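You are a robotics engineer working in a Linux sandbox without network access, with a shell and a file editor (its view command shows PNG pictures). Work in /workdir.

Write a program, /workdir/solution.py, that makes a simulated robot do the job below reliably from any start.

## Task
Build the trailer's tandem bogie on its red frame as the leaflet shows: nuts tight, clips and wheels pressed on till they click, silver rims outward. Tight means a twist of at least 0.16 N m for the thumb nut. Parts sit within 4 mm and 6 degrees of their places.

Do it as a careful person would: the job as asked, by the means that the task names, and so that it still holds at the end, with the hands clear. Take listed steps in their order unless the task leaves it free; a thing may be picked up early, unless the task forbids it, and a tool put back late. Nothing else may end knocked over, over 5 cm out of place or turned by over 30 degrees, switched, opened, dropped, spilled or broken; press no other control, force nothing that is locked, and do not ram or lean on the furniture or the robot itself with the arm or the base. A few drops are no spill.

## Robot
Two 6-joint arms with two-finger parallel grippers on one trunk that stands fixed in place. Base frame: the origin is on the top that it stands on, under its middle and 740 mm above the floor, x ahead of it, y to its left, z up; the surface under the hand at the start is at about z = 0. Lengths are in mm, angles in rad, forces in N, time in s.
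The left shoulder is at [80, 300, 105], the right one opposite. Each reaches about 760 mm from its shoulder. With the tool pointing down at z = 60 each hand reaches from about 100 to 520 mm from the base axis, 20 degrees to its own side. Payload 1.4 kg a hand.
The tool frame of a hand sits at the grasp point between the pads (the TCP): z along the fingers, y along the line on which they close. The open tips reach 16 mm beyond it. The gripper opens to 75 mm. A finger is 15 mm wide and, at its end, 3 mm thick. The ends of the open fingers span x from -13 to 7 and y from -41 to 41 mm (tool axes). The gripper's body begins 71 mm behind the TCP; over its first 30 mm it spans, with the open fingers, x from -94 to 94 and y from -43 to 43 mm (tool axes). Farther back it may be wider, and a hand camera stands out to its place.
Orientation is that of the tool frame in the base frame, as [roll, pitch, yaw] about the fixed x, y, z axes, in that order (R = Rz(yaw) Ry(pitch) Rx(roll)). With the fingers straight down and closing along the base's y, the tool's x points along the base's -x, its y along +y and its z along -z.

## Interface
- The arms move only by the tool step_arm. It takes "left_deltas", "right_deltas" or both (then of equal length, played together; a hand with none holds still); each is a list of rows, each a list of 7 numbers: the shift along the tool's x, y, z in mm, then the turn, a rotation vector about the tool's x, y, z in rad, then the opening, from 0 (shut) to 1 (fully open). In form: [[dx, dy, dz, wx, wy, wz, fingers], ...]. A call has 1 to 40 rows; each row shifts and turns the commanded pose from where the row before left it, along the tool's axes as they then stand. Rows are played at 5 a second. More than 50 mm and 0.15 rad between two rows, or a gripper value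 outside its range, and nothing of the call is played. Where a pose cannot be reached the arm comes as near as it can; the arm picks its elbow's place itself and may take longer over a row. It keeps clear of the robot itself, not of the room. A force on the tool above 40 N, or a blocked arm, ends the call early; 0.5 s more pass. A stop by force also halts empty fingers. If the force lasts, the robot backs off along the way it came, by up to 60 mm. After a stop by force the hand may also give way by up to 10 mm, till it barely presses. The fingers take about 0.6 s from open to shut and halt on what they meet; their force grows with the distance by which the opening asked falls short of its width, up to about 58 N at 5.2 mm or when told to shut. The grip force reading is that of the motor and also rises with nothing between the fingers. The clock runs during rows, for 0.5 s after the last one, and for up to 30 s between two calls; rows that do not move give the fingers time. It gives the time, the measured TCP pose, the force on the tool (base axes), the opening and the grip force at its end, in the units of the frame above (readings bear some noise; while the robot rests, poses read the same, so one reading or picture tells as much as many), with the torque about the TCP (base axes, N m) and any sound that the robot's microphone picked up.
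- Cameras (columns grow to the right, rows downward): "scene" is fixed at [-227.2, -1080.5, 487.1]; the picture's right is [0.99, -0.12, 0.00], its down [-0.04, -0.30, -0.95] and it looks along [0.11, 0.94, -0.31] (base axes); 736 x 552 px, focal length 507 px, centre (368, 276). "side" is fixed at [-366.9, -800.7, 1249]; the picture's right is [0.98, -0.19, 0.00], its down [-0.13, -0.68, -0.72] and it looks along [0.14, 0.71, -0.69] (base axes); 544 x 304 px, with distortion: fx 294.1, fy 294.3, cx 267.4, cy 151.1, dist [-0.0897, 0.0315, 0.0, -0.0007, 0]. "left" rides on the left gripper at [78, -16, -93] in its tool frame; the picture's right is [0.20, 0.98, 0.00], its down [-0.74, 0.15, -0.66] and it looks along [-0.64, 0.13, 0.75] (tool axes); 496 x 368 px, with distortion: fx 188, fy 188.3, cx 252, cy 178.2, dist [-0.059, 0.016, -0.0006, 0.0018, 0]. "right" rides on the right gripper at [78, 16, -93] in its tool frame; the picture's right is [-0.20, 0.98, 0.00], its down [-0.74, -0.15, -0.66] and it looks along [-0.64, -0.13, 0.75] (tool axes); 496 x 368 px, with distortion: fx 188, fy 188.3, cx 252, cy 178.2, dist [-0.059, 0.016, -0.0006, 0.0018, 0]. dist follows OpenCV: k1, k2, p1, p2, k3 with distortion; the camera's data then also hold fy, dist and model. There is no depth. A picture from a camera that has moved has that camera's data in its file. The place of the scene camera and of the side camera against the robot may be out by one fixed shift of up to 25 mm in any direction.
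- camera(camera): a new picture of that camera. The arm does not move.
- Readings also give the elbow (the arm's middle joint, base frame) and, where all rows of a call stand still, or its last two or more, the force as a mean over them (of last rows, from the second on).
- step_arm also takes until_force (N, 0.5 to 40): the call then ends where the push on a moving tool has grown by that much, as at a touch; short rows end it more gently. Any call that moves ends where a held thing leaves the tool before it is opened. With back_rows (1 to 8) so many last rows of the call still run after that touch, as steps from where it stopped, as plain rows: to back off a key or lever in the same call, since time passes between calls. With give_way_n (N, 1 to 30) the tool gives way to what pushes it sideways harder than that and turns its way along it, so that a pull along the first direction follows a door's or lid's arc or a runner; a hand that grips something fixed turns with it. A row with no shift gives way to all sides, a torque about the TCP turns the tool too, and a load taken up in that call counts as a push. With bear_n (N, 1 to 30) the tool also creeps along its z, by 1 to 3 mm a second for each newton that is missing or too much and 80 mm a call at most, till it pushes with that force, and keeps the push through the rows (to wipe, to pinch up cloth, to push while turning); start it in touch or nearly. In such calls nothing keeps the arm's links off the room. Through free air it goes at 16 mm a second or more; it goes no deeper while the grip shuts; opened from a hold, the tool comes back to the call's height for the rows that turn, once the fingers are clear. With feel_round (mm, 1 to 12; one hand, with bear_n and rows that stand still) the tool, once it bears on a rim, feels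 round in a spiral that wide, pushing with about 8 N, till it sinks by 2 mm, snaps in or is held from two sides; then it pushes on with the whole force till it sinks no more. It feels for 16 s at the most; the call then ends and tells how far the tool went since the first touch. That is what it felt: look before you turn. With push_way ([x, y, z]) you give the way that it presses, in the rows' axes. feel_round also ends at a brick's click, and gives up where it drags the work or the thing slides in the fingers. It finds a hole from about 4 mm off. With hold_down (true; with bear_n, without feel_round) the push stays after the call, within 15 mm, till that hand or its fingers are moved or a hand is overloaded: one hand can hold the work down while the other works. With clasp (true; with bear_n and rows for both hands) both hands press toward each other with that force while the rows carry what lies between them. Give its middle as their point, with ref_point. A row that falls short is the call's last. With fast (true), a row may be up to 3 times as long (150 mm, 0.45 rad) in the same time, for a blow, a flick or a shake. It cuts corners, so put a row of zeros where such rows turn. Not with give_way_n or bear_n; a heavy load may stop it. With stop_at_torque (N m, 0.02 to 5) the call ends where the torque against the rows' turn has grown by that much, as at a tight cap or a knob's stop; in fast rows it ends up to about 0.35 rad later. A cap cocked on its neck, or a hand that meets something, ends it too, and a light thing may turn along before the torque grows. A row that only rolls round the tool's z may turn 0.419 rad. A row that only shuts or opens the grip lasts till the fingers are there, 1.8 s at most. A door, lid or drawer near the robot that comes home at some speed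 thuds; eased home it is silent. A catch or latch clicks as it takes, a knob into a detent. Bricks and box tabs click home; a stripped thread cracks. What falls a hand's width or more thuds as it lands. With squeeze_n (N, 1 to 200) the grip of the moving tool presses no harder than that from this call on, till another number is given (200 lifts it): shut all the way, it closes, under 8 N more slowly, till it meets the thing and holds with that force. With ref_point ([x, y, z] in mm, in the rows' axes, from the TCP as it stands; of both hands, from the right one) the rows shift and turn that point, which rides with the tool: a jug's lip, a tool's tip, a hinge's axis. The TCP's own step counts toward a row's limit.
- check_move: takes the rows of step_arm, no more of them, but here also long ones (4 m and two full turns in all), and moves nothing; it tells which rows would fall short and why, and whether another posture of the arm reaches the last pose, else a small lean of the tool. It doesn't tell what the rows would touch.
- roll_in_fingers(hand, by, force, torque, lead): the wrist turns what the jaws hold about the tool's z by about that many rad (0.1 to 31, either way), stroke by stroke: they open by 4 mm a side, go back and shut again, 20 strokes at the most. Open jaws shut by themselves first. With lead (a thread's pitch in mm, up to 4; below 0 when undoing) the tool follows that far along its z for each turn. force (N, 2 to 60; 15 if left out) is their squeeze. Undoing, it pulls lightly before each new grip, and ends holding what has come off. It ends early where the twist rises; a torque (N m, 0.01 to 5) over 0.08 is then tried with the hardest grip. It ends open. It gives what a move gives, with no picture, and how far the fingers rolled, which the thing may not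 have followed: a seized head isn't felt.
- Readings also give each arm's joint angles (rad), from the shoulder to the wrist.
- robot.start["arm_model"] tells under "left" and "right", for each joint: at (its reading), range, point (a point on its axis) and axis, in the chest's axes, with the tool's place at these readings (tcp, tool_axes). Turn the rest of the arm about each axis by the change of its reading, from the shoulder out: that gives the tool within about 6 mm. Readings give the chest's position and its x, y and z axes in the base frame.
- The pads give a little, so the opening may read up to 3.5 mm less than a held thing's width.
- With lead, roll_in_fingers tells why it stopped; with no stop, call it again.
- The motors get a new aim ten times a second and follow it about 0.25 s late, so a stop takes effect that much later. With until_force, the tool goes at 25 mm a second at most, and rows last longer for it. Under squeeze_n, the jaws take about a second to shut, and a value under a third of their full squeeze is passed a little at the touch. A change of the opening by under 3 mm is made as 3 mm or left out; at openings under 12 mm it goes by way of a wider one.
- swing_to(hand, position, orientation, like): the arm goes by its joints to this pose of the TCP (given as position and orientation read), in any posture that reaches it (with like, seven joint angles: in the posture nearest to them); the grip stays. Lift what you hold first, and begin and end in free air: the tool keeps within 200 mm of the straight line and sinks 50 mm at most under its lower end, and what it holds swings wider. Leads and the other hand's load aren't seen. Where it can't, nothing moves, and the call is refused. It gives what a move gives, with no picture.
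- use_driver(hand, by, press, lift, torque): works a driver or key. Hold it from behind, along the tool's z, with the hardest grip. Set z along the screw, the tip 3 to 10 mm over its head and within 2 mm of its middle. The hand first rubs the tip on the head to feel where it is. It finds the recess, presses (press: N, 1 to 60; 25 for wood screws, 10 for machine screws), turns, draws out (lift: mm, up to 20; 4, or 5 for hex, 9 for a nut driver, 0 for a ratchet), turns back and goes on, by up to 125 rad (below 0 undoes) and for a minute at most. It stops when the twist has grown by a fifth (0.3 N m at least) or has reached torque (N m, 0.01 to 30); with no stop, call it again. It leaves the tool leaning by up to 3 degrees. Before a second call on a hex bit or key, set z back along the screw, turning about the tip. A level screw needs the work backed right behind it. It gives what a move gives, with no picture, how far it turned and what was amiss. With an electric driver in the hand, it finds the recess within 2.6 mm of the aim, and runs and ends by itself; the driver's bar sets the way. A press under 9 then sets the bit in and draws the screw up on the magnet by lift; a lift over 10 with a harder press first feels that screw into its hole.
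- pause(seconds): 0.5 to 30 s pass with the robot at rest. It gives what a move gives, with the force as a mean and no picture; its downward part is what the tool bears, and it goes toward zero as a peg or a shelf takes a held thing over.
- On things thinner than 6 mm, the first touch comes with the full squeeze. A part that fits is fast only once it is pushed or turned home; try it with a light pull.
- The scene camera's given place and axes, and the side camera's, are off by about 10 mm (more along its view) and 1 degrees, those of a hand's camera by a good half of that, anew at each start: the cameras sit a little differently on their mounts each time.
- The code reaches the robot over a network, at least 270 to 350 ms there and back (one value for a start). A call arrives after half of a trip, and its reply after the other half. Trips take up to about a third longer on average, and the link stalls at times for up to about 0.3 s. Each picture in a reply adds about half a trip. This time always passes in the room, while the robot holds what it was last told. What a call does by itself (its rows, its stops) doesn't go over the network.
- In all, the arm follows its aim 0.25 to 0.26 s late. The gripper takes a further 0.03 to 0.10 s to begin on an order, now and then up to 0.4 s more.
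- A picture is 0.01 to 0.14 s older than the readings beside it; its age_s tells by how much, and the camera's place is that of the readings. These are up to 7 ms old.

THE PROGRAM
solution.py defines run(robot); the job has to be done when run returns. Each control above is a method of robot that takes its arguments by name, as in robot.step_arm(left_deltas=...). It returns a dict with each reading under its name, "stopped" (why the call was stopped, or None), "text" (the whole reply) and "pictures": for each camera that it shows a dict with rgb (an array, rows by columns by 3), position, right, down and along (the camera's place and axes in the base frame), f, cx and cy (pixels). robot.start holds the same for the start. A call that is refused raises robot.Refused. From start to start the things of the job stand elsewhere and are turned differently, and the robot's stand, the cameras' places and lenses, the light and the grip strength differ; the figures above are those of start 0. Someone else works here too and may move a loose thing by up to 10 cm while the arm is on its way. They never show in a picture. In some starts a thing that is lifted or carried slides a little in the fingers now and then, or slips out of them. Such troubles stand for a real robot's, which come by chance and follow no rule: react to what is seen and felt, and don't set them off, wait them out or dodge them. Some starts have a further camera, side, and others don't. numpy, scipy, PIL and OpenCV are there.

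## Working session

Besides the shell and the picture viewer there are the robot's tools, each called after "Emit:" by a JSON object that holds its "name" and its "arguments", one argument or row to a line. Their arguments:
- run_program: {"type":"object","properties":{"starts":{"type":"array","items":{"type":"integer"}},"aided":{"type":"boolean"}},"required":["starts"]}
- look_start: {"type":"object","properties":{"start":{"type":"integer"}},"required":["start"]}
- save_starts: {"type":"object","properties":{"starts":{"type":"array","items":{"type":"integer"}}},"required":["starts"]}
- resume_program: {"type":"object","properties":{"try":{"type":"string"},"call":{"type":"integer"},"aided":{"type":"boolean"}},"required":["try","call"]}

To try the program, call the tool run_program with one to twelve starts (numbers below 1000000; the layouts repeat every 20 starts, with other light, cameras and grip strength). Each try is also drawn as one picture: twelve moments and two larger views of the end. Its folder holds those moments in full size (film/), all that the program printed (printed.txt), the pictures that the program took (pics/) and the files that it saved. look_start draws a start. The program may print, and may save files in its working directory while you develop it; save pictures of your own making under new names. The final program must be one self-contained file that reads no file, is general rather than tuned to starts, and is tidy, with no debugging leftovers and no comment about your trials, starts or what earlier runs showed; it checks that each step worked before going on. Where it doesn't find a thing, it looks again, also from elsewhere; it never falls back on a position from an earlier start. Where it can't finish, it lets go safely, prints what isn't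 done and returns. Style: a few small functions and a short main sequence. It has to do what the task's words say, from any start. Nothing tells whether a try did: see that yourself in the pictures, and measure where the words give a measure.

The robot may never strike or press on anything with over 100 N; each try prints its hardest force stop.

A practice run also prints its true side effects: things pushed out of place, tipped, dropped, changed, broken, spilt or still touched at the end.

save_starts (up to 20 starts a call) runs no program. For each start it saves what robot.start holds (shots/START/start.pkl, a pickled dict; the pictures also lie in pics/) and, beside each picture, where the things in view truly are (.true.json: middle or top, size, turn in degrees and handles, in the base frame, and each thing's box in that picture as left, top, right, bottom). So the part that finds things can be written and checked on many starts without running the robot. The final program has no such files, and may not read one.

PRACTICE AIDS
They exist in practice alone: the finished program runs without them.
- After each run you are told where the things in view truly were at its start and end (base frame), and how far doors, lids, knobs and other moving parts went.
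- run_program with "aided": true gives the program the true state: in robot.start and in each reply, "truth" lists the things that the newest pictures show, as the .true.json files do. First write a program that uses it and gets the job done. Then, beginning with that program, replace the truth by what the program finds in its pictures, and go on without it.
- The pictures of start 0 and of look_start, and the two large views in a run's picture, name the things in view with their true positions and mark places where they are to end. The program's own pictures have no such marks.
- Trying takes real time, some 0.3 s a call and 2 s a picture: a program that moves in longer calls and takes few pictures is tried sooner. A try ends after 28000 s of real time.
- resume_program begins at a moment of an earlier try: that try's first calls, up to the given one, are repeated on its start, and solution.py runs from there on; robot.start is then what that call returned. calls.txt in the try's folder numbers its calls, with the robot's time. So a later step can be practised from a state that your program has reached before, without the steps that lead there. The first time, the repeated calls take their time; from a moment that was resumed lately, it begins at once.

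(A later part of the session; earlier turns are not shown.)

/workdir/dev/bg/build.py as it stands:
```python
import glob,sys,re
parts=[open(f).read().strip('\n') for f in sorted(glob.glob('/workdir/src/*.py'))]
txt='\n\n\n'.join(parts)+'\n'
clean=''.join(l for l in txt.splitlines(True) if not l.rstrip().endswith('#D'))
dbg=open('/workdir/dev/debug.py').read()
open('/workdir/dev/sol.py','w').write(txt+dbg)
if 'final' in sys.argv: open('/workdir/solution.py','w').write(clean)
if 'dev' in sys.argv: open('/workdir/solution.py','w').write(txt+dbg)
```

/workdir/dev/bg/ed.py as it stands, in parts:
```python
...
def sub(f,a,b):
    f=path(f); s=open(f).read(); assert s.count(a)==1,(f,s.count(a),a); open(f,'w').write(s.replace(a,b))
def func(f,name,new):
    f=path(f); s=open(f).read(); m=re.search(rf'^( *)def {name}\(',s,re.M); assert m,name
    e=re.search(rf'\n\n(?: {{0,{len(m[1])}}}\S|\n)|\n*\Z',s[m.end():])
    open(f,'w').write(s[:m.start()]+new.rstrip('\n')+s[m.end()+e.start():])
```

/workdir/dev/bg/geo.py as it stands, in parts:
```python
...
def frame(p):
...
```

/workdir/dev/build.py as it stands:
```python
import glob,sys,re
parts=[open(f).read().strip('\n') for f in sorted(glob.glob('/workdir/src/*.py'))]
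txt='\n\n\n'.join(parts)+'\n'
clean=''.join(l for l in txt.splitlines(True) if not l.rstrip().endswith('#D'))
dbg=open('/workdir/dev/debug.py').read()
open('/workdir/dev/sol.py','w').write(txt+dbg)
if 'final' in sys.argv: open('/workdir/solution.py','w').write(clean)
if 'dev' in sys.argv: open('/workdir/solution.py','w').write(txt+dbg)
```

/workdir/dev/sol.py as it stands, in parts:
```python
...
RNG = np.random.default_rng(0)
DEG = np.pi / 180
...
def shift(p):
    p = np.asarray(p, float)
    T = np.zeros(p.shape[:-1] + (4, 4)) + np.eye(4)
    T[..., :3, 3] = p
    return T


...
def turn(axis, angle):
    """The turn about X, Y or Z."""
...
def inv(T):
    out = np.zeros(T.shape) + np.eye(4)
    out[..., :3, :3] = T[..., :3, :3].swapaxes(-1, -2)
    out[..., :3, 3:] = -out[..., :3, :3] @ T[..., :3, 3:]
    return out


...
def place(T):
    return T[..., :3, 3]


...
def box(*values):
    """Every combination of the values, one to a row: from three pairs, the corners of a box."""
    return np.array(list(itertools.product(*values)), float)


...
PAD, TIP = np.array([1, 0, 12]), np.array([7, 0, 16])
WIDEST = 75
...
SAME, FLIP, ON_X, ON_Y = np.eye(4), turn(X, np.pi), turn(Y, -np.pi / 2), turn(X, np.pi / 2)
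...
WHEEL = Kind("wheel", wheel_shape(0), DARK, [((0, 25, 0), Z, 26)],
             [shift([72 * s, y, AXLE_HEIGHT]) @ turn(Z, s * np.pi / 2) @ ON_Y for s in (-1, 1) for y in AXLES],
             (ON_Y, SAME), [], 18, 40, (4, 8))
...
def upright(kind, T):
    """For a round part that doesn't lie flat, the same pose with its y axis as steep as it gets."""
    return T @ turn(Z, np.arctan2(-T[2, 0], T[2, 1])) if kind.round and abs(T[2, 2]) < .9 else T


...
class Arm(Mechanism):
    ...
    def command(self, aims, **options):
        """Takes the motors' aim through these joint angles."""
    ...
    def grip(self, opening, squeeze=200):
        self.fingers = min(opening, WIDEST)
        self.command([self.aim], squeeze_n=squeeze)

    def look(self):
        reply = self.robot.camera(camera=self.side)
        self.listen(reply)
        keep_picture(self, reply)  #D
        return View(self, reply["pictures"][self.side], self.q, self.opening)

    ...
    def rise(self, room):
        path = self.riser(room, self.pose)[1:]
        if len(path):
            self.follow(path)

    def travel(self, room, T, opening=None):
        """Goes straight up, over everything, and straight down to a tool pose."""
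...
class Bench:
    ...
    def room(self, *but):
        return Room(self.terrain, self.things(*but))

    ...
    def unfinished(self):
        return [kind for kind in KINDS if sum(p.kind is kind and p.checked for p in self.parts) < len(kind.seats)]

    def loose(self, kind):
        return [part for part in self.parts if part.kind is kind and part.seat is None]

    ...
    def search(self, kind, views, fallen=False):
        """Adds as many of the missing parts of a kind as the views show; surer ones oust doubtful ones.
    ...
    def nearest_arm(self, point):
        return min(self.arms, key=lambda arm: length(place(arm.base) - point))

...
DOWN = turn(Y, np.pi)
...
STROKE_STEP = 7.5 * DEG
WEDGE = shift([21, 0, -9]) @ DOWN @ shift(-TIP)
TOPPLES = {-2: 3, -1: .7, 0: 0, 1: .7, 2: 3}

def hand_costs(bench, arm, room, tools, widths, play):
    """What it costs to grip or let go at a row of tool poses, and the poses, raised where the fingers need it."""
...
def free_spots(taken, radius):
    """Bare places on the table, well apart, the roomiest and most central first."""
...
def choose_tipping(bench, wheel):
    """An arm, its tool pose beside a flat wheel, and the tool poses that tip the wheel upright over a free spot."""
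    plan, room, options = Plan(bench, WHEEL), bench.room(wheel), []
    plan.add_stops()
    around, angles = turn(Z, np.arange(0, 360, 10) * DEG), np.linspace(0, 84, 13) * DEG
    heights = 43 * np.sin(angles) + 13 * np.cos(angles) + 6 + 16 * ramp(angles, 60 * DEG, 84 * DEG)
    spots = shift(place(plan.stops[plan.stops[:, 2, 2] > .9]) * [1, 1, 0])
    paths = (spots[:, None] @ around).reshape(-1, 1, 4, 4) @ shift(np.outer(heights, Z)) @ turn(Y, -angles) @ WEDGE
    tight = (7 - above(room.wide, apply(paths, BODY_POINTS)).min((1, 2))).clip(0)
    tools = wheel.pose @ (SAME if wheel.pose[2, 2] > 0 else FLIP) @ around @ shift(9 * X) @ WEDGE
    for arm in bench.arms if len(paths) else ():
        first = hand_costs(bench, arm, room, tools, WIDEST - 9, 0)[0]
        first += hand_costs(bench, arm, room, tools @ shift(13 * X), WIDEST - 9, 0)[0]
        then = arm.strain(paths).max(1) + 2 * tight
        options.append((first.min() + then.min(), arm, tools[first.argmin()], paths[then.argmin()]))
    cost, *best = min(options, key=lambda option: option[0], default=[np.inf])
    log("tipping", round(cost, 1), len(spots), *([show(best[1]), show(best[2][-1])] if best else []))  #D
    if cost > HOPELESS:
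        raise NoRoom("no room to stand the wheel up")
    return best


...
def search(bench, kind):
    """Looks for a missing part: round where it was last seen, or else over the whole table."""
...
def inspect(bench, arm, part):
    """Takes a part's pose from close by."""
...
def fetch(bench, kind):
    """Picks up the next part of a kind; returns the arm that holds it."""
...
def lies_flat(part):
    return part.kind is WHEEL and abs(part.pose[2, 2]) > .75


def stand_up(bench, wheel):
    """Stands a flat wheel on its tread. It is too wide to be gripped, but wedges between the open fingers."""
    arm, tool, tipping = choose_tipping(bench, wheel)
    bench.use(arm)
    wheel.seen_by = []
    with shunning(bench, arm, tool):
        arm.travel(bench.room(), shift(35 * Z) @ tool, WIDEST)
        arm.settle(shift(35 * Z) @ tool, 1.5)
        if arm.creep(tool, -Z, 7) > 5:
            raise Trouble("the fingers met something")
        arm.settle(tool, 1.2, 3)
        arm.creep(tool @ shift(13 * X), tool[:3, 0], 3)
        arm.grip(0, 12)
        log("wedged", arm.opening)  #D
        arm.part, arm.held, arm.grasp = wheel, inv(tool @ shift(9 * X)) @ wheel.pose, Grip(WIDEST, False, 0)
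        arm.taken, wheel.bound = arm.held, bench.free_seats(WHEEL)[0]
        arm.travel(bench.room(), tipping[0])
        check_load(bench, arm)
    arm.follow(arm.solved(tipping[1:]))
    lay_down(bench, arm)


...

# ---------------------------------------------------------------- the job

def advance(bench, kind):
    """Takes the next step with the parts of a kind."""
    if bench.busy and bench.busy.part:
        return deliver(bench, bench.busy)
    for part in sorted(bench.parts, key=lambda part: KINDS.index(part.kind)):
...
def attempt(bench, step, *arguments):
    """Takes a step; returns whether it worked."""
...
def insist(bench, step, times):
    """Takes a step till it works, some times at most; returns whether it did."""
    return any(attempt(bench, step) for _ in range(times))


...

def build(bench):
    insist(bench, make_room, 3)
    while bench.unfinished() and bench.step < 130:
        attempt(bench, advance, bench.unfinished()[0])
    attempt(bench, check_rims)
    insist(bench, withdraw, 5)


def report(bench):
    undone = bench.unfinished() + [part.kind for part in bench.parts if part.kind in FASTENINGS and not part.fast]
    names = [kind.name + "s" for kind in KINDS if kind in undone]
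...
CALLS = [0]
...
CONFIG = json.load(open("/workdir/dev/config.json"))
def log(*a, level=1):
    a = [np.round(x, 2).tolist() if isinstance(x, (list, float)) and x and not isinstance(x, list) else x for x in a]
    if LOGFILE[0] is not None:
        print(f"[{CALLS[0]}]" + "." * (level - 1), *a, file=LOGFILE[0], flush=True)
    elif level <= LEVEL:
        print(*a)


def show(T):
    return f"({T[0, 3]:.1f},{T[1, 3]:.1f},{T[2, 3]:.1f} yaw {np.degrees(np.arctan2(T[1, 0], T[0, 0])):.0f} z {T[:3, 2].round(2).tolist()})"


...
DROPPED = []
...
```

```bash
cd /workdir/dev; cut -c1-110 ../runs/049_start102/printed.txt | head -50; wc -l ../runs/049_start10*/calls.txt
```

```text
Step 29 didn't work: stopped in row 9 (right hand): the held thing left the tool; the commanded pose is now th
Step 32 didn't work: the wheel isn't where it was
Step 33 didn't work: the wheel isn't where it was
Step 34 didn't work: the wheel isn't where it was
Step 39 didn't work: the wheel isn't where it was
Step 40 didn't work: the wheel isn't where it was
Step 41 didn't work: the wheel isn't where it was
Step 43 didn't work: no room to stand the wheel up
Step 44 didn't work: no room to stand the wheel up
Step 45 didn't work: no room to stand the wheel up
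Step 46 didn't work: no room to stand the wheel up
Step 47 didn't work: no room to stand the wheel up
Step 48 didn't work: no room to stand the wheel up
Step 51 didn't work: the grip on the wheel is wrong
Step 52 didn't work: the grip on the wheel is wrong
Step 53 didn't work: the grip on the wheel is wrong
Step 54 didn't work: the grip on the wheel is wrong
Step 55 didn't work: the grip on the wheel is wrong
Step 56 didn't work: the grip on the wheel is wrong
Step 57 didn't work: the grip on the wheel is wrong
Step 58 didn't work: the grip on the wheel is wrong
Step 59 didn't work: the grip on the wheel is wrong
Step 60 didn't work: stopped in row 1 (right hand): the force on the tool passed its limit at 42 N (the readin
Step 61 didn't work: the hand is held up
Step 62 didn't work: stopped in row 1 (right hand): the force on the tool passed its limit at 40 N (the readin
Step 64 didn't work: stopped in row 1 (right hand): the force on the tool passed its limit at 46 N (the readin
Step 65 didn't work: the fingers met something
Step 66 didn't work: the fingers met something
Step 67 didn't work: the fingers met something
Step 68 didn't work: the fingers met something
Step 69 didn't work: the fingers met something
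Step 70 didn't work: the wheel isn't where it was
Step 72 didn't work: no room to stand the wheel up
Step 73 didn't work: no room to stand the wheel up
Step 74 didn't work: no room to stand the wheel up
Step 75 didn't work: no room to stand the wheel up
Step 76 didn't work: no room to stand the wheel up
Step 77 didn't work: no room to stand the wheel up
Step 78 didn't work: the wheel isn't where it was
Step 79 didn't work: the grip on the wheel is wrong
Step 80 didn't work: the grip on the wheel is wrong
Step 81 didn't work: stopped in row 1 (right hand): the force on the tool passed its limit at 40 N (the readin
The bogie is built.
  1343 ../runs/049_start100/calls.txt
  1179 ../runs/049_start101/calls.txt
  1975 ../runs/049_start102/calls.txt
  1190 ../runs/049_start103/calls.txt
  1216 ../runs/049_start104/calls.txt
  1298 ../runs/049_start105/calls.txt
  8375 ../runs/049_start106/calls.txt
  1174 ../runs/049_start107/calls.txt
  1320 ../runs/049_start108/calls.txt
  1148 ../runs/049_start109/calls.txt
 20218 total
```

```bash
cd /workdir/dev; cat > /tmp/e.py <<'EOF'
from ed import *
sub('i', "WEDGE = shift([21, 0, -9]) @ DOWN @ shift(-TIP)\n", "WEDGE_GAP = 70\nWEDGE = shift([np.sqrt(43 ** 2 - WEDGE_GAP ** 2 / 4), 0, -9]) @ DOWN @ shift(-TIP)\n")
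sub('j', "arm.travel(bench.room(), shift(35 * Z) @ tool, WIDEST)", "arm.travel(bench.room(), shift(35 * Z) @ tool, WEDGE_GAP)")
sub('i', "tools, WIDEST - 9, 0)[0]\n        first", "tools, WEDGE_GAP - 9, 0)[0]\n        first")
sub('i', "tools @ shift(13 * X), WIDEST - 9, 0)[0]", "tools @ shift(13 * X), WEDGE_GAP - 9, 0)[0]")
func('j', 'build', '''def build(bench):
    insist(bench, make_room, 3)
    record, last_step = 0, PATIENCE
    while bench.unfinished() and bench.step < last_step:
        attempt(bench, advance, bench.unfinished()[0])
        if (done := sum(part.checked for part in bench.parts)) > record:
            record, last_step = done, bench.step + PATIENCE
    attempt(bench, check_rims)
    insist(bench, withdraw, 5)
''')
sub('j', "# ---------------------------------------------------------------- the job\n\n", "# ---------------------------------------------------------------- the job\n\nPATIENCE = 50  # steps without a further part in place\n\n\n")
EOF
PYTHONPATH=.:$PYTHONPATH python /tmp/e.py
cat >> debug.py <<'EOF'


def true_wheels(arm):
    r = arm.robot.camera(camera="scene")
    return [t for t in (r.get("truth") or []) if "wheel" in str(t.get("name", ""))]


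def drop_flat(bench):
    arm = fetch(bench, WHEEL); part = arm.part; room = bench.room()
    spots = np.array([s for s in free_spots(room.wide, 70) if s[1] * arm.sign > -60 and s[0] > 200][:4])
    yaw, lean = box(np.arange(0, 360, 30) * DEG, (-35 * DEG, 35 * DEG)).T
    poses = (shift(spots + 52 * Z)[:, None] @ turn(Z, yaw) @ turn(X, lean) @ upright(WHEEL, ON_Y)).reshape(-1, 4, 4)
    tools = (poses[:, None] @ WHEEL.symmetries @ inv(arm.held)).reshape(-1, 4, 4)
    c = hand_costs(bench, arm, room, tools, 26, 0)[0] + np.where(tools[:, 2, 2] < -.7, 0, 99) + RNG.uniform(0, 3, len(tools))
    arm.travel(room, tools[c.argmin()]); part.pose = arm.pose @ arm.held; arm.grip(75); arm.command([arm.aim] * 4); log("FORCED DROP", show(part.pose))
    arm.part = None; arm.rise(room)
    bench.parts.remove(part); bench.last_seen = place(part.pose) * [1, 1, 0]
    search(bench, WHEEL)


def wedge_trial(bench):
    flat = [w for w in bench.loose(WHEEL) if lies_flat(w)]
    if len(bench.loose(WHEEL)) < 4: return search(bench, WHEEL)
    if not flat: return drop_flat(bench)
    w = flat[0]
    if not w.seen_by: return inspect(bench, bench.nearest_arm(place(w.pose)), w)
    global WEDGE_GAP, WEDGE
    WEDGE_GAP = int(RNG.choice(CONFIG["wedge"]) if 0 else CONFIG["wedge"][(len(DROPPED) + SEED[0]) % len(CONFIG["wedge"])]); DROPPED.append(1)
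    WEDGE = shift([np.sqrt(43 ** 2 - WEDGE_GAP ** 2 / 4), 0, -9]) @ DOWN @ shift(-TIP)
    log("WEDGE TRY", WEDGE_GAP, show(w.pose))
    stand_up(bench, w)
    bench.busy.look()
    log("WEDGE LEFT", show(w.pose), bench.busy.opening)
    inspect(bench, bench.busy, w)
    log("WEDGE RESULT", WEDGE_GAP, show(w.pose), "FLAT" if lies_flat(w) else "UPRIGHT")


SEED = [0]
if CONFIG.get("wedge"):
    def build(bench):
        SEED[0] = int(abs(bench.frame[0, 3]) * 7)
        while len(DROPPED) < 5 and CALLS[0] < 750:
            attempt(bench, wedge_trial)
EOF
echo '{"troubles":8,"calls":900,"flat":0,"wedge":[72,70,68,66]}' > config.json
python build.py dev; python undefined.py sol.py; python --version; sed -n 1,30p ../src/a_geometry.py
```

```text
unused local a in lathe
unused local k in edge_points
unused local eye in hides
unused local points in hides
unused local slack in hides
unused local solids in wheel_shape
unused local opening in hand_shape
unused local around in __init__
unused local screens in refine
unused local reach in refine
unused local sightings in best_fit
unused local doubt in best_fit
unused local screens in best_fit
unused local self in readings
unused local reply in readings
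unused local fits in solve_arms
unused local screens in views_of
unused local screens in examine
unused local points in folding
unused local middle in take_stock
unused local carried in things
unused local point in near
unused local self in unfinished
unused local kind in loose
unused local self in free_seats
unused local spare in search
unused local seats in mount_costs
unused local room in mount_costs
unused local mounting in mount_costs
unused local arm in add_stops
unused local entries in choose_pick
unused local room in cheapest
unused local width in cheapest
unused local extra in cheapest
unused local site in choose_hold
unused local part in ease_off
unused local bogie in seek_frame
unused local bench in let_go
unused local view in sits
unused local screens in sits
unused local undone in report
unused local self in persistent_id
unused local self in persistent_load
unused local cls in lambda
unused local robot in lambda
unused local self in lambda
unused local robot in lambda
unused ['AXLE_HEIGHT', 'PICS', 'os', 'true_wheels']
Python 3.13.15
"""Builds the trailer's tandem bogie: springs, washers, thumb nuts, axles, clips, wheels.

Both hand cameras survey the table and calibrate the arms on the red frame. Every part is
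found by fitting its shape to pictures, gripped in a way that both its pick and its seat allow
(by way of a free spot on the table if need be), put on, and checked in a picture.
Lengths are in mm, angles in rad; a pose is a 4 x 4 matrix, and most functions take stacks.
"""
import itertools
from collections import namedtuple
from contextlib import contextmanager, suppress
from copy import copy
from functools import cache

import cv2
import numpy as np
from scipy.ndimage import gaussian_filter1d
from scipy.optimize import least_squares, linear_sum_assignment
from scipy.spatial import ConvexHull
from scipy.spatial.transform import Rotation

RNG = np.random.default_rng(0)
DEG = np.pi / 180
X, Y, Z = np.eye(3)


class Trouble(Exception):
    """A step didn't work."""


class NoRoom(Trouble):
```

```bash
cd /workdir/dev; sed -i 's/^        SEED\[0\] = int(abs(bench.frame\[0, 3\]) \* 7)/&; insist(bench, make_room, 3)/' debug.py; python build.py dev; tail -8 ../solution.py
```

```text
SEED = [0]
if CONFIG.get("wedge"):
    def build(bench):
        SEED[0] = int(abs(bench.frame[0, 3]) * 7); insist(bench, make_room, 3)
        while len(DROPPED) < 5 and CALLS[0] < 750:
            attempt(bench, wedge_trial)
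```

Emit:
{"name": "run_program", "arguments": {
  "starts": [1,2,3,4,6,7,8,9,12,13],
  "aided": true
}}

```text
start 1: the program ran to its end; ended at 225 s after 98 calls; force stops 0; side effects: none; picture: runs/050_start1/film.png
truly, at the start (base frame, mm): bogie frame middle [370.0, -70.0, 35.0], turned -90.0 degrees; leaf spring middle [473.0, 390.0, 15.0], turned 124.0 degrees; leaf spring middle [553.0, 197.0, 14.0], turned 96.0 degrees; clamp washer middle [620.0, 272.0, 4.0], turned 4.0 degrees; axle middle [395.0, -352.0, 23.0], turned -103.0 degrees; axle middle [445.0, -212.0, 16.0], turned 12.0 degrees; thumb nut middle [510.0, 277.0, 6.0], turned 27.0 degrees; thumb nut middle [400.0, 233.0, 6.0], turned -106.0 degrees; trailer wheel middle [307.0, 204.0, 50.0], turned -77.0 degrees; trailer wheel middle [301.0, -313.0, 50.0], turned -113.0 degrees; trailer wheel middle [319.0, 147.0, 50.0], turned -77.0 degrees; trailer wheel middle [279.0, -366.0, 50.0], turned -113.0 degrees; axle clip middle [277.0, 320.0, 7.0], turned 113.0 degrees; spring rest middle [439.0, 313.0, 12.0], turned -91.0 degrees; axle rest middle [418.0, -357.0, 13.0], turned -103.0 degrees; wheel cradle middle [290.0, -339.0, 11.0], turned -113.0 degrees
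truly, at the end (base frame, mm): bogie frame middle [370.0, -70.0, 35.0], turned -90.0 degrees; leaf spring middle [473.0, 390.0, 15.0], turned 124.0 degrees; clamp washer middle [176.0, -69.0, 4.0], turned 35.0 degrees; leaf spring middle [553.0, 197.0, 14.0], turned 96.0 degrees; clamp washer middle [620.0, 272.0, 4.0], turned 4.0 degrees; axle middle [395.0, -352.0, 23.0], turned -103.0 degrees; axle middle [445.0, -212.0, 16.0], turned 12.0 degrees; thumb nut middle [510.0, 277.0, 6.0], turned 27.0 degrees; thumb nut middle [400.0, 233.0, 6.0], turned -106.0 degrees; trailer wheel middle [307.0, 204.0, 50.0], turned -77.0 degrees; trailer wheel middle [385.0, 18.0, 17.0], turned 79.0 degrees; trailer wheel middle [319.0, 147.0, 50.0], turned -77.0 degrees; trailer wheel middle [279.0, -366.0, 50.0], turned 64.0 degrees; axle clip middle [202.0, -22.0, 7.0], turned -111.0 degrees; axle clip middle [275.0, 41.0, 7.0], turned -127.0 degrees; axle clip middle [208.0, 111.0, 7.0], turned 175.0 degrees
Step 5 didn't work: no room to stand the wheel up
Step 6 didn't work: no room to stand the wheel up
Step 7 didn't work: no room to stand the wheel up
Step 8 didn't work: no room to stand the wheel up
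Step 9 didn't work: no room to stand the wheel up
Not done: leaf springs, washers, thumb nuts, axles, clips, wheels
cpu 131 calls 98 troubles 5

start 2: the program ran to its end; ended at 642 s after 300 calls; force stops 0; side effects: none; picture: runs/050_start2/film.png
truly, at the start (base frame, mm): bogie frame middle [191.0, -101.0, 35.0], turned 16.0 degrees; leaf spring middle [228.0, 308.0, 11.0], turned -19.0 degrees; clamp washer middle [318.0, 317.0, 4.0], turned 103.0 degrees; leaf spring middle [548.0, 223.0, 11.0], turned 125.0 degrees; clamp washer middle [358.0, 182.0, 4.0], turned -116.0 degrees; axle middle [362.0, -305.0, 23.0], turned -100.0 degrees; axle middle [357.0, -108.0, 16.0], turned 78.0 degrees; thumb nut middle [420.0, -134.0, 6.0], turned 89.0 degrees; trailer wheel middle [173.0, 142.0, 50.0], turned -64.0 degrees; trailer wheel middle [238.0, -292.0, 50.0], turned -115.0 degrees; trailer wheel middle [198.0, 90.0, 50.0], turned -64.0 degrees; trailer wheel middle [214.0, -345.0, 50.0], turned -115.0 degrees; axle clip middle [420.0, 19.0, 7.0], turned -99.0 degrees; axle clip middle [465.0, 264.0, 7.0], turned -171.0 degrees; axle clip middle [374.0, 89.0, 7.0], turned -29.0 degrees; axle rest middle [386.0, -309.0, 13.0], turned -100.0 degrees
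truly, at the end (base frame, mm): bogie frame middle [190.0, -101.0, 35.0], turned 16.0 degrees; leaf spring middle [228.0, 308.0, 11.0], turned -19.0 degrees; clamp washer middle [318.0, 317.0, 4.0], turned 103.0 degrees; leaf spring middle [548.0, 223.0, 11.0], turned 125.0 degrees; axle middle [362.0, -305.0, 23.0], turned -100.0 degrees; axle middle [357.0, -108.0, 16.0], turned 78.0 degrees; thumb nut middle [420.0, -134.0, 6.0], turned 89.0 degrees; thumb nut middle [286.0, 69.0, 6.0], turned 108.0 degrees; trailer wheel middle [173.0, 142.0, 50.0], turned -64.0 degrees; trailer wheel middle [269.0, -19.0, 13.0], turned 42.0 degrees; trailer wheel middle [198.0, 90.0, 50.0], turned -64.0 degrees; trailer wheel middle [214.0, -345.0, 50.0], turned 69.0 degrees; axle clip middle [420.0, 19.0, 7.0], turned -99.0 degrees; axle clip middle [374.0, 89.0, 7.0], turned -29.0 degrees; model fire extinguisher middle [240.0, -485.0, 22.0], turned -90.0 degrees; model toolbox middle [235.0, -538.0, 16.0], turned -90.0 degrees
Step 5 didn't work: stopped in row 8 (left hand): the held thing left the tool; the commanded pose is now the measured one
Step 8 didn't work: stopped in row 7 (left hand): the held thing left the tool; the commanded pose is now the measured one
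Step 11 didn't work: stopped in row 7 (left hand): the held thing left the tool; the commanded pose is now the measured one
Step 14 didn't work: stopped in row 1 (left hand): the held thing left the tool; the commanded pose is now the measured one
Step 16 didn't work: stopped in row 1 (left hand): the held thing left the tool; the commanded pose is now the measured one
Not done: leaf springs, washers, thumb nuts, axles, clips, wheels
cpu 161 calls 300 troubles 5

start 3: the program ran to its end; ended at 712 s after 294 calls; force stops 0; side effects: none; picture: runs/050_start3/film.png
truly, at the start (base frame, mm): bogie frame middle [362.0, -78.0, 35.0], turned -87.0 degrees; leaf spring middle [528.0, 354.0, 11.0], turned 107.0 degrees; clamp washer middle [474.0, 18.0, 4.0], turned -28.0 degrees; leaf spring middle [392.0, 384.0, 11.0], turned 127.0 degrees; clamp washer middle [523.0, -15.0, 4.0], turned 42.0 degrees; axle middle [553.0, -423.0, 16.0], turned 46.0 degrees; axle middle [370.0, -215.0, 16.0], turned 3.0 degrees; thumb nut middle [178.0, 190.0, 6.0], turned -55.0 degrees; thumb nut middle [231.0, 183.0, 6.0], turned -34.0 degrees; trailer wheel middle [366.0, 183.0, 50.0], turned -95.0 degrees; trailer wheel middle [230.0, -287.0, 50.0], turned -79.0 degrees; trailer wheel middle [361.0, 125.0, 50.0], turned -95.0 degrees; trailer wheel middle [240.0, -344.0, 50.0], turned -79.0 degrees; axle clip middle [271.0, 30.0, 7.0], turned -120.0 degrees; axle clip middle [552.0, 213.0, 7.0], turned -22.0 degrees; axle clip middle [424.0, 18.0, 7.0], turned -177.0 degrees
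truly, at the end (base frame, mm): bogie frame middle [362.0, -78.0, 35.0], turned -87.0 degrees; leaf spring middle [528.0, 354.0, 11.0], turned 107.0 degrees; clamp washer middle [474.0, 18.0, 4.0], turned -28.0 degrees; clamp washer middle [523.0, -15.0, 4.0], turned 42.0 degrees; axle middle [553.0, -423.0, 16.0], turned 46.0 degrees; axle middle [370.0, -215.0, 16.0], turned 3.0 degrees; thumb nut middle [178.0, 190.0, 6.0], turned -55.0 degrees; thumb nut middle [231.0, 183.0, 6.0], turned -34.0 degrees; trailer wheel middle [370.0, 194.0, 50.0], turned -1.0 degrees; trailer wheel middle [230.0, -287.0, 50.0], turned -79.0 degrees; trailer wheel middle [294.0, 1.0, 18.0], turned 148.0 degrees; trailer wheel middle [240.0, -344.0, 50.0], turned -79.0 degrees; axle clip middle [253.0, 37.0, 7.0], turned -130.0 degrees; axle clip middle [552.0, 213.0, 7.0], turned -22.0 degrees; axle clip middle [424.0, 18.0, 7.0], turned -177.0 degrees; wheel cradle middle [369.0, 166.0, 11.0], turned -93.0 degrees
Step 5 didn't work: the wheel isn't where it was
Step 11 didn't work: stopped in row 7 (left hand): the held thing left the tool; the commanded pose is now the measured one
Step 14 didn't work: the wheel isn't where it was
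Step 17 didn't work: stopped in row 5 (left hand): the held thing left the tool; the commanded pose is now the measured one
Not done: leaf springs, washers, thumb nuts, axles, clips, wheels
cpu 191 calls 294 troubles 4

start 4: the program ran to its end; ended at 506 s after 223 calls; force stops 0; side effects: none; picture: runs/050_start4/film.png
truly, at the start (base frame, mm): bogie frame middle [309.0, -134.0, 35.0], turned 117.0 degrees; leaf spring middle [483.0, 320.0, 11.0], turned -140.0 degrees; clamp washer middle [321.0, 66.0, 4.0], turned 52.0 degrees; leaf spring middle [537.0, 173.0, 11.0], turned -176.0 degrees; clamp washer middle [337.0, 452.0, 4.0], turned 106.0 degrees; axle middle [214.0, -403.0, 16.0], turned 147.0 degrees; axle middle [497.0, -299.0, 23.0], turned -90.0 degrees; thumb nut middle [310.0, 381.0, 6.0], turned 35.0 degrees; thumb nut middle [391.0, 99.0, 6.0], turned 164.0 degrees; trailer wheel middle [239.0, 214.0, 50.0], turned -91.0 degrees; trailer wheel middle [350.0, -277.0, 50.0], turned -91.0 degrees; trailer wheel middle [239.0, 156.0, 50.0], turned -91.0 degrees; trailer wheel middle [349.0, -335.0, 50.0], turned -91.0 degrees; axle clip middle [246.0, -2.0, 7.0], turned 97.0 degrees; axle clip middle [524.0, 3.0, 7.0], turned 153.0 degrees; axle clip middle [320.0, 316.0, 7.0], turned -53.0 degrees
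truly, at the end (base frame, mm): 
Step 5 didn't work: stopped in row 8 (left hand): the held thing left the tool; the commanded pose is now the measured one
Step 8 didn't work: the fingers met something
Step 10 didn't work: the wheel isn't where it was
Step 13 didn't work: no room to stand the wheel up
Step 14 didn't work: no room to stand the wheel up
Not done: leaf springs, washers, thumb nuts, axles, clips, wheels
cpu 150 calls 223 troubles 5

start 6: the program ran to its end; ended at 604 s after 257 calls; force stops 0; side effects: none; picture: runs/050_start6/film.png
truly, at the start (base frame, mm): bogie frame middle [241.0, -81.0, 35.0], turned 119.0 degrees; leaf spring middle [639.0, 328.0, 15.0], turned 83.0 degrees; clamp washer middle [441.0, 5.0, 4.0], turned -55.0 degrees; leaf spring middle [463.0, 96.0, 20.0], turned -48.0 degrees; clamp washer middle [602.0, 224.0, 4.0], turned 79.0 degrees; axle middle [435.0, -324.0, 23.0], turned -101.0 degrees; axle middle [482.0, -333.0, 23.0], turned -101.0 degrees; thumb nut middle [403.0, 323.0, 6.0], turned 139.0 degrees; trailer wheel middle [280.0, 207.0, 50.0], turned -64.0 degrees; trailer wheel middle [264.0, -287.0, 50.0], turned -91.0 degrees; trailer wheel middle [305.0, 155.0, 50.0], turned -64.0 degrees; trailer wheel middle [263.0, -345.0, 50.0], turned -91.0 degrees; axle clip middle [348.0, 393.0, 7.0], turned -159.0 degrees; axle clip middle [396.0, 69.0, 7.0], turned 102.0 degrees; axle clip middle [370.0, -243.0, 7.0], turned -114.0 degrees; axle clip middle [495.0, -160.0, 7.0], turned -59.0 degrees
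truly, at the end (base frame, mm): bogie frame middle [241.0, -81.0, 35.0], turned 119.0 degrees; leaf spring middle [639.0, 328.0, 15.0], turned 83.0 degrees; leaf spring middle [463.0, 96.0, 20.0], turned -48.0 degrees; clamp washer middle [602.0, 224.0, 4.0], turned 79.0 degrees; axle middle [435.0, -324.0, 23.0], turned -101.0 degrees; axle middle [482.0, -333.0, 23.0], turned -101.0 degrees; thumb nut middle [403.0, 323.0, 6.0], turned 139.0 degrees; trailer wheel middle [334.0, 265.0, 13.0], turned -128.0 degrees; trailer wheel middle [264.0, -287.0, 50.0], turned -89.0 degrees; trailer wheel middle [303.0, 155.0, 50.0], turned 28.0 degrees; trailer wheel middle [248.0, 32.0, 43.0], turned -91.0 degrees; peg board middle [504.0, 131.0, 8.0], turned -92.0 degrees; wheel cradle middle [288.0, 180.0, 11.0], turned -59.0 degrees; model fire extinguisher middle [290.0, -485.0, 22.0], turned -90.0 degrees; spring rest middle [529.0, 307.0, 12.0], turned -125.0 degrees; model toolbox middle [285.0, -538.0, 16.0], turned -90.0 degrees
Step 6 didn't work: the wheel isn't where it was
Step 9 didn't work: stopped in row 4 (left hand): the held thing left the tool; the commanded pose is now the measured one
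Step 12 didn't work: the wheel isn't where it was
Step 15 didn't work: no room to stand the wheel up
Step 16 didn't work: the wheel isn't where it was
Not done: leaf springs, washers, thumb nuts, axles, clips, wheels
cpu 196 calls 257 troubles 5

start 7: the program ran to its end; ended at 569 s after 269 calls; force stops 0; side effects: none; picture: runs/050_start7/film.png
truly, at the start (base frame, mm): bogie frame middle [277.0, -17.0, 35.0], turned -93.0 degrees; leaf spring middle [377.0, 275.0, 26.0], turned 22.0 degrees; clamp washer middle [108.0, 116.0, 4.0], turned 87.0 degrees; leaf spring middle [376.0, 441.0, 11.0], turned -105.0 degrees; clamp washer middle [581.0, 263.0, 4.0], turned 19.0 degrees; axle middle [384.0, -119.0, 16.0], turned 179.0 degrees; axle middle [271.0, -308.0, 16.0], turned -146.0 degrees; thumb nut middle [462.0, 54.0, 6.0], turned -147.0 degrees; trailer wheel middle [262.0, 249.0, 50.0], turned -82.0 degrees; trailer wheel middle [163.0, -136.0, 50.0], turned -104.0 degrees; trailer wheel middle [270.0, 192.0, 50.0], turned -82.0 degrees; trailer wheel middle [149.0, -192.0, 50.0], turned -104.0 degrees; axle clip middle [530.0, 306.0, 7.0], turned -157.0 degrees; axle clip middle [485.0, 154.0, 7.0], turned 147.0 degrees; axle clip middle [454.0, 353.0, 7.0], turned -52.0 degrees; axle clip middle [280.0, -134.0, 7.0], turned -20.0 degrees
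truly, at the end (base frame, mm): bogie frame middle [281.0, -18.0, 35.0], turned -92.0 degrees; leaf spring middle [378.0, 274.0, 25.0], turned 27.0 degrees; clamp washer middle [108.0, 116.0, 4.0], turned 87.0 degrees; leaf spring middle [376.0, 441.0, 11.0], turned -105.0 degrees; clamp washer middle [581.0, 263.0, 4.0], turned 19.0 degrees; axle middle [384.0, -119.0, 16.0], turned 179.0 degrees; axle middle [271.0, -308.0, 16.0], turned -146.0 degrees; thumb nut middle [462.0, 54.0, 6.0], turned -147.0 degrees; trailer wheel middle [262.0, 249.0, 50.0], turned 103.0 degrees; trailer wheel middle [163.0, -136.0, 50.0], turned -104.0 degrees; trailer wheel middle [399.0, 159.0, 19.0], turned 103.0 degrees; trailer wheel middle [149.0, -192.0, 50.0], turned -104.0 degrees; axle clip middle [530.0, 306.0, 7.0], turned -157.0 degrees; axle clip middle [508.0, 165.0, 7.0], turned 175.0 degrees; axle clip middle [454.0, 353.0, 7.0], turned -52.0 degrees; axle clip middle [280.0, -134.0, 7.0], turned -20.0 degrees
Step 5 didn't work: stopped in row 5 (left hand): the held thing left the tool; the commanded pose is now the measured one
Step 8 didn't work: stopped in row 5 (left hand): the held thing left the tool; the commanded pose is now the measured one
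Step 11 didn't work: the wheel isn't where it was
Step 14 didn't work: stopped in row 7 (left hand): the held thing left the tool; the commanded pose is now the measured one
Step 17 didn't work: stopped in row 6 (left hand): the held thing left the tool; the commanded pose is now the measured one
Not done: leaf springs, washers, thumb nuts, axles, clips, wheels
cpu 206 calls 269 troubles 5

start 8: the program ran to its end; ended at 689 s after 301 calls; force stops 0; side effects: none; picture: runs/050_start8/film.png
truly, at the start (base frame, mm): bogie frame middle [453.0, -30.0, 35.0], turned -4.0 degrees; leaf spring middle [434.0, 440.0, 11.0], turned 113.0 degrees; leaf spring middle [325.0, 386.0, 11.0], turned -169.0 degrees; clamp washer middle [250.0, 36.0, 4.0], turned 51.0 degrees; axle middle [142.0, -73.0, 16.0], turned 158.0 degrees; axle middle [405.0, -302.0, 23.0], turned -99.0 degrees; thumb nut middle [620.0, 244.0, 6.0], turned -79.0 degrees; thumb nut middle [501.0, 237.0, 16.0], turned -126.0 degrees; trailer wheel middle [321.0, 226.0, 50.0], turned -91.0 degrees; trailer wheel middle [217.0, -251.0, 50.0], turned -57.0 degrees; trailer wheel middle [321.0, 168.0, 50.0], turned -91.0 degrees; trailer wheel middle [248.0, -299.0, 50.0], turned -57.0 degrees; axle clip middle [296.0, 33.0, 7.0], turned -16.0 degrees; axle clip middle [401.0, 226.0, 7.0], turned 93.0 degrees; axle clip middle [421.0, -201.0, 7.0], turned 146.0 degrees; axle clip middle [450.0, 228.0, 17.0], turned 127.0 degrees
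truly, at the end (base frame, mm): bogie frame middle [417.0, -31.0, 35.0], turned -5.0 degrees; leaf spring middle [434.0, 440.0, 11.0], turned 113.0 degrees; clamp washer middle [239.0, 260.0, 4.0], turned -176.0 degrees; leaf spring middle [325.0, 386.0, 11.0], turned -169.0 degrees; clamp washer middle [250.0, 36.0, 4.0], turned 51.0 degrees; axle middle [132.0, -57.0, 16.0], turned 164.0 degrees; axle middle [405.0, -302.0, 23.0], turned -99.0 degrees; thumb nut middle [501.0, 237.0, 16.0], turned -126.0 degrees; trailer wheel middle [321.0, 226.0, 50.0], turned -91.0 degrees; trailer wheel middle [237.0, -169.0, 13.0], turned -34.0 degrees; trailer wheel middle [321.0, 168.0, 50.0], turned -91.0 degrees; trailer wheel middle [248.0, -303.0, 50.0], turned -148.0 degrees; axle clip middle [296.0, 33.0, 7.0], turned -16.0 degrees; axle clip middle [401.0, 226.0, 7.0], turned 93.0 degrees; axle clip middle [421.0, -201.0, 7.0], turned 146.0 degrees; axle clip middle [450.0, 228.0, 17.0], turned 127.0 degrees
Step 5 didn't work: the wheel isn't where it was
Step 8 didn't work: the wheel isn't where it was
Step 11 didn't work: the wheel isn't where it was
Step 14 didn't work: stopped in row 5 (left hand): the held thing left the tool; the commanded pose is now the measured one
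Step 17 didn't work: the wheel isn't where it was
Not done: leaf springs, washers, thumb nuts, axles, clips, wheels
cpu 184 calls 301 troubles 5

start 9: the program ran to its end; ended at 516 s after 247 calls; force stops 0; side effects: none; picture: runs/050_start9/film.png
truly, at the start (base frame, mm): bogie frame middle [254.0, -120.0, 35.0], turned 80.0 degrees; leaf spring middle [287.0, 301.0, 11.0], turned -105.0 degrees; clamp washer middle [530.0, -97.0, 4.0], turned 117.0 degrees; leaf spring middle [546.0, 118.0, 7.0], turned 170.0 degrees; clamp washer middle [406.0, 183.0, 4.0], turned 145.0 degrees; axle middle [432.0, -283.0, 23.0], turned -69.0 degrees; axle middle [477.0, -266.0, 23.0], turned -69.0 degrees; thumb nut middle [293.0, 28.0, 6.0], turned -37.0 degrees; thumb nut middle [565.0, 229.0, 6.0], turned -138.0 degrees; trailer wheel middle [284.0, 194.0, 50.0], turned -107.0 degrees; trailer wheel middle [294.0, -292.0, 50.0], turned -87.0 degrees; trailer wheel middle [268.0, 139.0, 50.0], turned -107.0 degrees; trailer wheel middle [297.0, -350.0, 50.0], turned -87.0 degrees; axle clip middle [468.0, 213.0, 17.0], turned 47.0 degrees; axle clip middle [359.0, 54.0, 7.0], turned 114.0 degrees; axle clip middle [408.0, 224.0, 7.0], turned 154.0 degrees
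truly, at the end (base frame, mm): bogie frame middle [254.0, -121.0, 35.0], turned 80.0 degrees; leaf spring middle [287.0, 301.0, 11.0], turned -105.0 degrees; clamp washer middle [530.0, -97.0, 4.0], turned 117.0 degrees; leaf spring middle [546.0, 118.0, 7.0], turned 170.0 degrees; axle middle [432.0, -283.0, 23.0], turned -69.0 degrees; axle middle [477.0, -266.0, 23.0], turned -69.0 degrees; thumb nut middle [293.0, 28.0, 6.0], turned -37.0 degrees; thumb nut middle [565.0, 229.0, 6.0], turned -138.0 degrees; trailer wheel middle [284.0, 194.0, 50.0], turned -107.0 degrees; trailer wheel middle [294.0, -292.0, 50.0], turned -86.0 degrees; trailer wheel middle [268.0, 139.0, 50.0], turned -107.0 degrees; trailer wheel middle [344.0, -37.0, 13.0], turned 33.0 degrees; axle clip middle [359.0, 54.0, 7.0], turned 114.0 degrees; axle clip middle [511.0, -17.0, 7.0], turned -96.0 degrees; peg board middle [480.0, 145.0, 8.0], turned -90.0 degrees; wheel cradle middle [276.0, 167.0, 11.0], turned -107.0 degrees
Step 5 didn't work: stopped in row 1 (left hand): the held thing left the tool; the commanded pose is now the measured one
Step 7 didn't work: stopped in row 9 (left hand): the held thing left the tool; the commanded pose is now the measured one
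Step 10 didn't work: stopped in row 7 (right hand): the held thing left the tool; the commanded pose is now the measured one
Step 13 didn't work: the wheel isn't where it was
Step 16 didn't work: stopped in row 8 (left hand): the held thing left the tool; the commanded pose is now the measured one
Not done: leaf springs, washers, thumb nuts, axles, clips, wheels
cpu 166 calls 247 troubles 5

start 12: the program ran to its end; ended at 225 s after 92 calls; force stops 0; side effects: none; picture: runs/050_start12/film.png
truly, at the start (base frame, mm): bogie frame middle [370.0, -70.0, 35.0], turned -90.0 degrees; leaf spring middle [453.0, 402.0, 11.0], turned -90.0 degrees; clamp washer middle [437.0, 30.0, 4.0], turned 179.0 degrees; leaf spring middle [357.0, 306.0, 15.0], turned -28.0 degrees; axle middle [477.0, -194.0, 16.0], turned 178.0 degrees; axle middle [293.0, -183.0, 16.0], turned -164.0 degrees; thumb nut middle [534.0, -14.0, 6.0], turned 143.0 degrees; trailer wheel middle [216.0, 191.0, 50.0], turned -105.0 degrees; trailer wheel middle [206.0, -274.0, 50.0], turned -59.0 degrees; trailer wheel middle [201.0, 135.0, 50.0], turned -105.0 degrees; trailer wheel middle [236.0, -323.0, 50.0], turned -59.0 degrees; axle clip middle [540.0, 142.0, 7.0], turned -34.0 degrees; axle clip middle [472.0, 138.0, 17.0], turned 13.0 degrees; spring rest middle [418.0, 323.0, 12.0], turned -83.0 degrees; axle rest middle [475.0, -295.0, 13.0], turned -90.0 degrees; peg board middle [442.0, 147.0, 8.0], turned -85.0 degrees
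truly, at the end (base frame, mm): bogie frame middle [370.0, -70.0, 35.0], turned -90.0 degrees; leaf spring middle [453.0, 402.0, 11.0], turned -90.0 degrees; clamp washer middle [437.0, 30.0, 4.0], turned 179.0 degrees; leaf spring middle [357.0, 306.0, 15.0], turned -28.0 degrees; clamp washer middle [258.0, 298.0, 4.0], turned -93.0 degrees; axle middle [477.0, -194.0, 16.0], turned 178.0 degrees; axle middle [293.0, -183.0, 16.0], turned -164.0 degrees; thumb nut middle [260.0, 65.0, 6.0], turned 127.0 degrees; trailer wheel middle [216.0, 191.0, 50.0], turned -15.0 degrees; trailer wheel middle [294.0, 154.0, 13.0], turned 150.0 degrees; trailer wheel middle [236.0, -323.0, 50.0], turned -59.0 degrees; axle clip middle [540.0, 142.0, 7.0], turned -34.0 degrees; axle clip middle [472.0, 138.0, 17.0], turned 13.0 degrees; axle clip middle [362.0, 18.0, 7.0], turned 156.0 degrees; axle clip middle [317.0, 57.0, 7.0], turned -77.0 degrees; wheel cradle middle [208.0, 163.0, 11.0], turned -105.0 degrees
Step 5 didn't work: no room to stand the wheel up
Step 6 didn't work: no room to stand the wheel up
Step 7 didn't work: no room to stand the wheel up
Step 8 didn't work: no room to stand the wheel up
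Step 9 didn't work: no room to stand the wheel up
Not done: leaf springs, washers, thumb nuts, axles, clips, wheels
cpu 138 calls 92 troubles 5

start 13: the program ran to its end; ended at 234 s after 98 calls; force stops 0; side effects: none; picture: runs/050_start13/film.png
truly, at the start (base frame, mm): bogie frame middle [304.0, -75.0, 35.0], turned 94.0 degrees; leaf spring middle [435.0, 446.0, 11.0], turned 23.0 degrees; clamp washer middle [196.0, 283.0, 4.0], turned 12.0 degrees; leaf spring middle [354.0, 76.0, 11.0], turned -71.0 degrees; clamp washer middle [138.0, 197.0, 4.0], turned 15.0 degrees; axle middle [405.0, -271.0, 23.0], turned -56.0 degrees; axle middle [445.0, -245.0, 23.0], turned -56.0 degrees; thumb nut middle [507.0, 343.0, 6.0], turned -50.0 degrees; thumb nut middle [461.0, 66.0, 6.0], turned -42.0 degrees; trailer wheel middle [276.0, 271.0, 50.0], turned -86.0 degrees; trailer wheel middle [262.0, -275.0, 50.0], turned -73.0 degrees; trailer wheel middle [280.0, 213.0, 50.0], turned -86.0 degrees; trailer wheel middle [279.0, -330.0, 50.0], turned -73.0 degrees; axle clip middle [150.0, 63.0, 7.0], turned -80.0 degrees; axle clip middle [356.0, 284.0, 7.0], turned -9.0 degrees; axle clip middle [457.0, 338.0, 7.0], turned -159.0 degrees
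truly, at the end (base frame, mm): bogie frame middle [304.0, -75.0, 35.0], turned 94.0 degrees; leaf spring middle [435.0, 446.0, 11.0], turned 23.0 degrees; clamp washer middle [196.0, 283.0, 4.0], turned 12.0 degrees; leaf spring middle [355.0, 76.0, 11.0], turned -71.0 degrees; clamp washer middle [138.0, 197.0, 4.0], turned 15.0 degrees; axle middle [405.0, -271.0, 23.0], turned -56.0 degrees; axle middle [445.0, -245.0, 23.0], turned -56.0 degrees; thumb nut middle [507.0, 343.0, 6.0], turned -50.0 degrees; thumb nut middle [461.0, 66.0, 6.0], turned -42.0 degrees; trailer wheel middle [267.0, 57.0, 26.0], turned 46.0 degrees; trailer wheel middle [262.0, -275.0, 50.0], turned -73.0 degrees; trailer wheel middle [280.0, 213.0, 50.0], turned -87.0 degrees; trailer wheel middle [279.0, -330.0, 50.0], turned -73.0 degrees; axle clip middle [150.0, 63.0, 7.0], turned -80.0 degrees; axle clip middle [356.0, 284.0, 7.0], turned -9.0 degrees; axle clip middle [210.0, 77.0, 7.0], turned -3.0 degrees
Step 5 didn't work: no room to stand the wheel up
Step 6 didn't work: no room to stand the wheel up
Step 7 didn't work: no room to stand the wheel up
Step 8 didn't work: no room to stand the wheel up
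Step 9 didn't work: no room to stand the wheel up
Not done: leaf springs, washers, thumb nuts, axles, clips, wheels
cpu 150 calls 98 troubles 5
```

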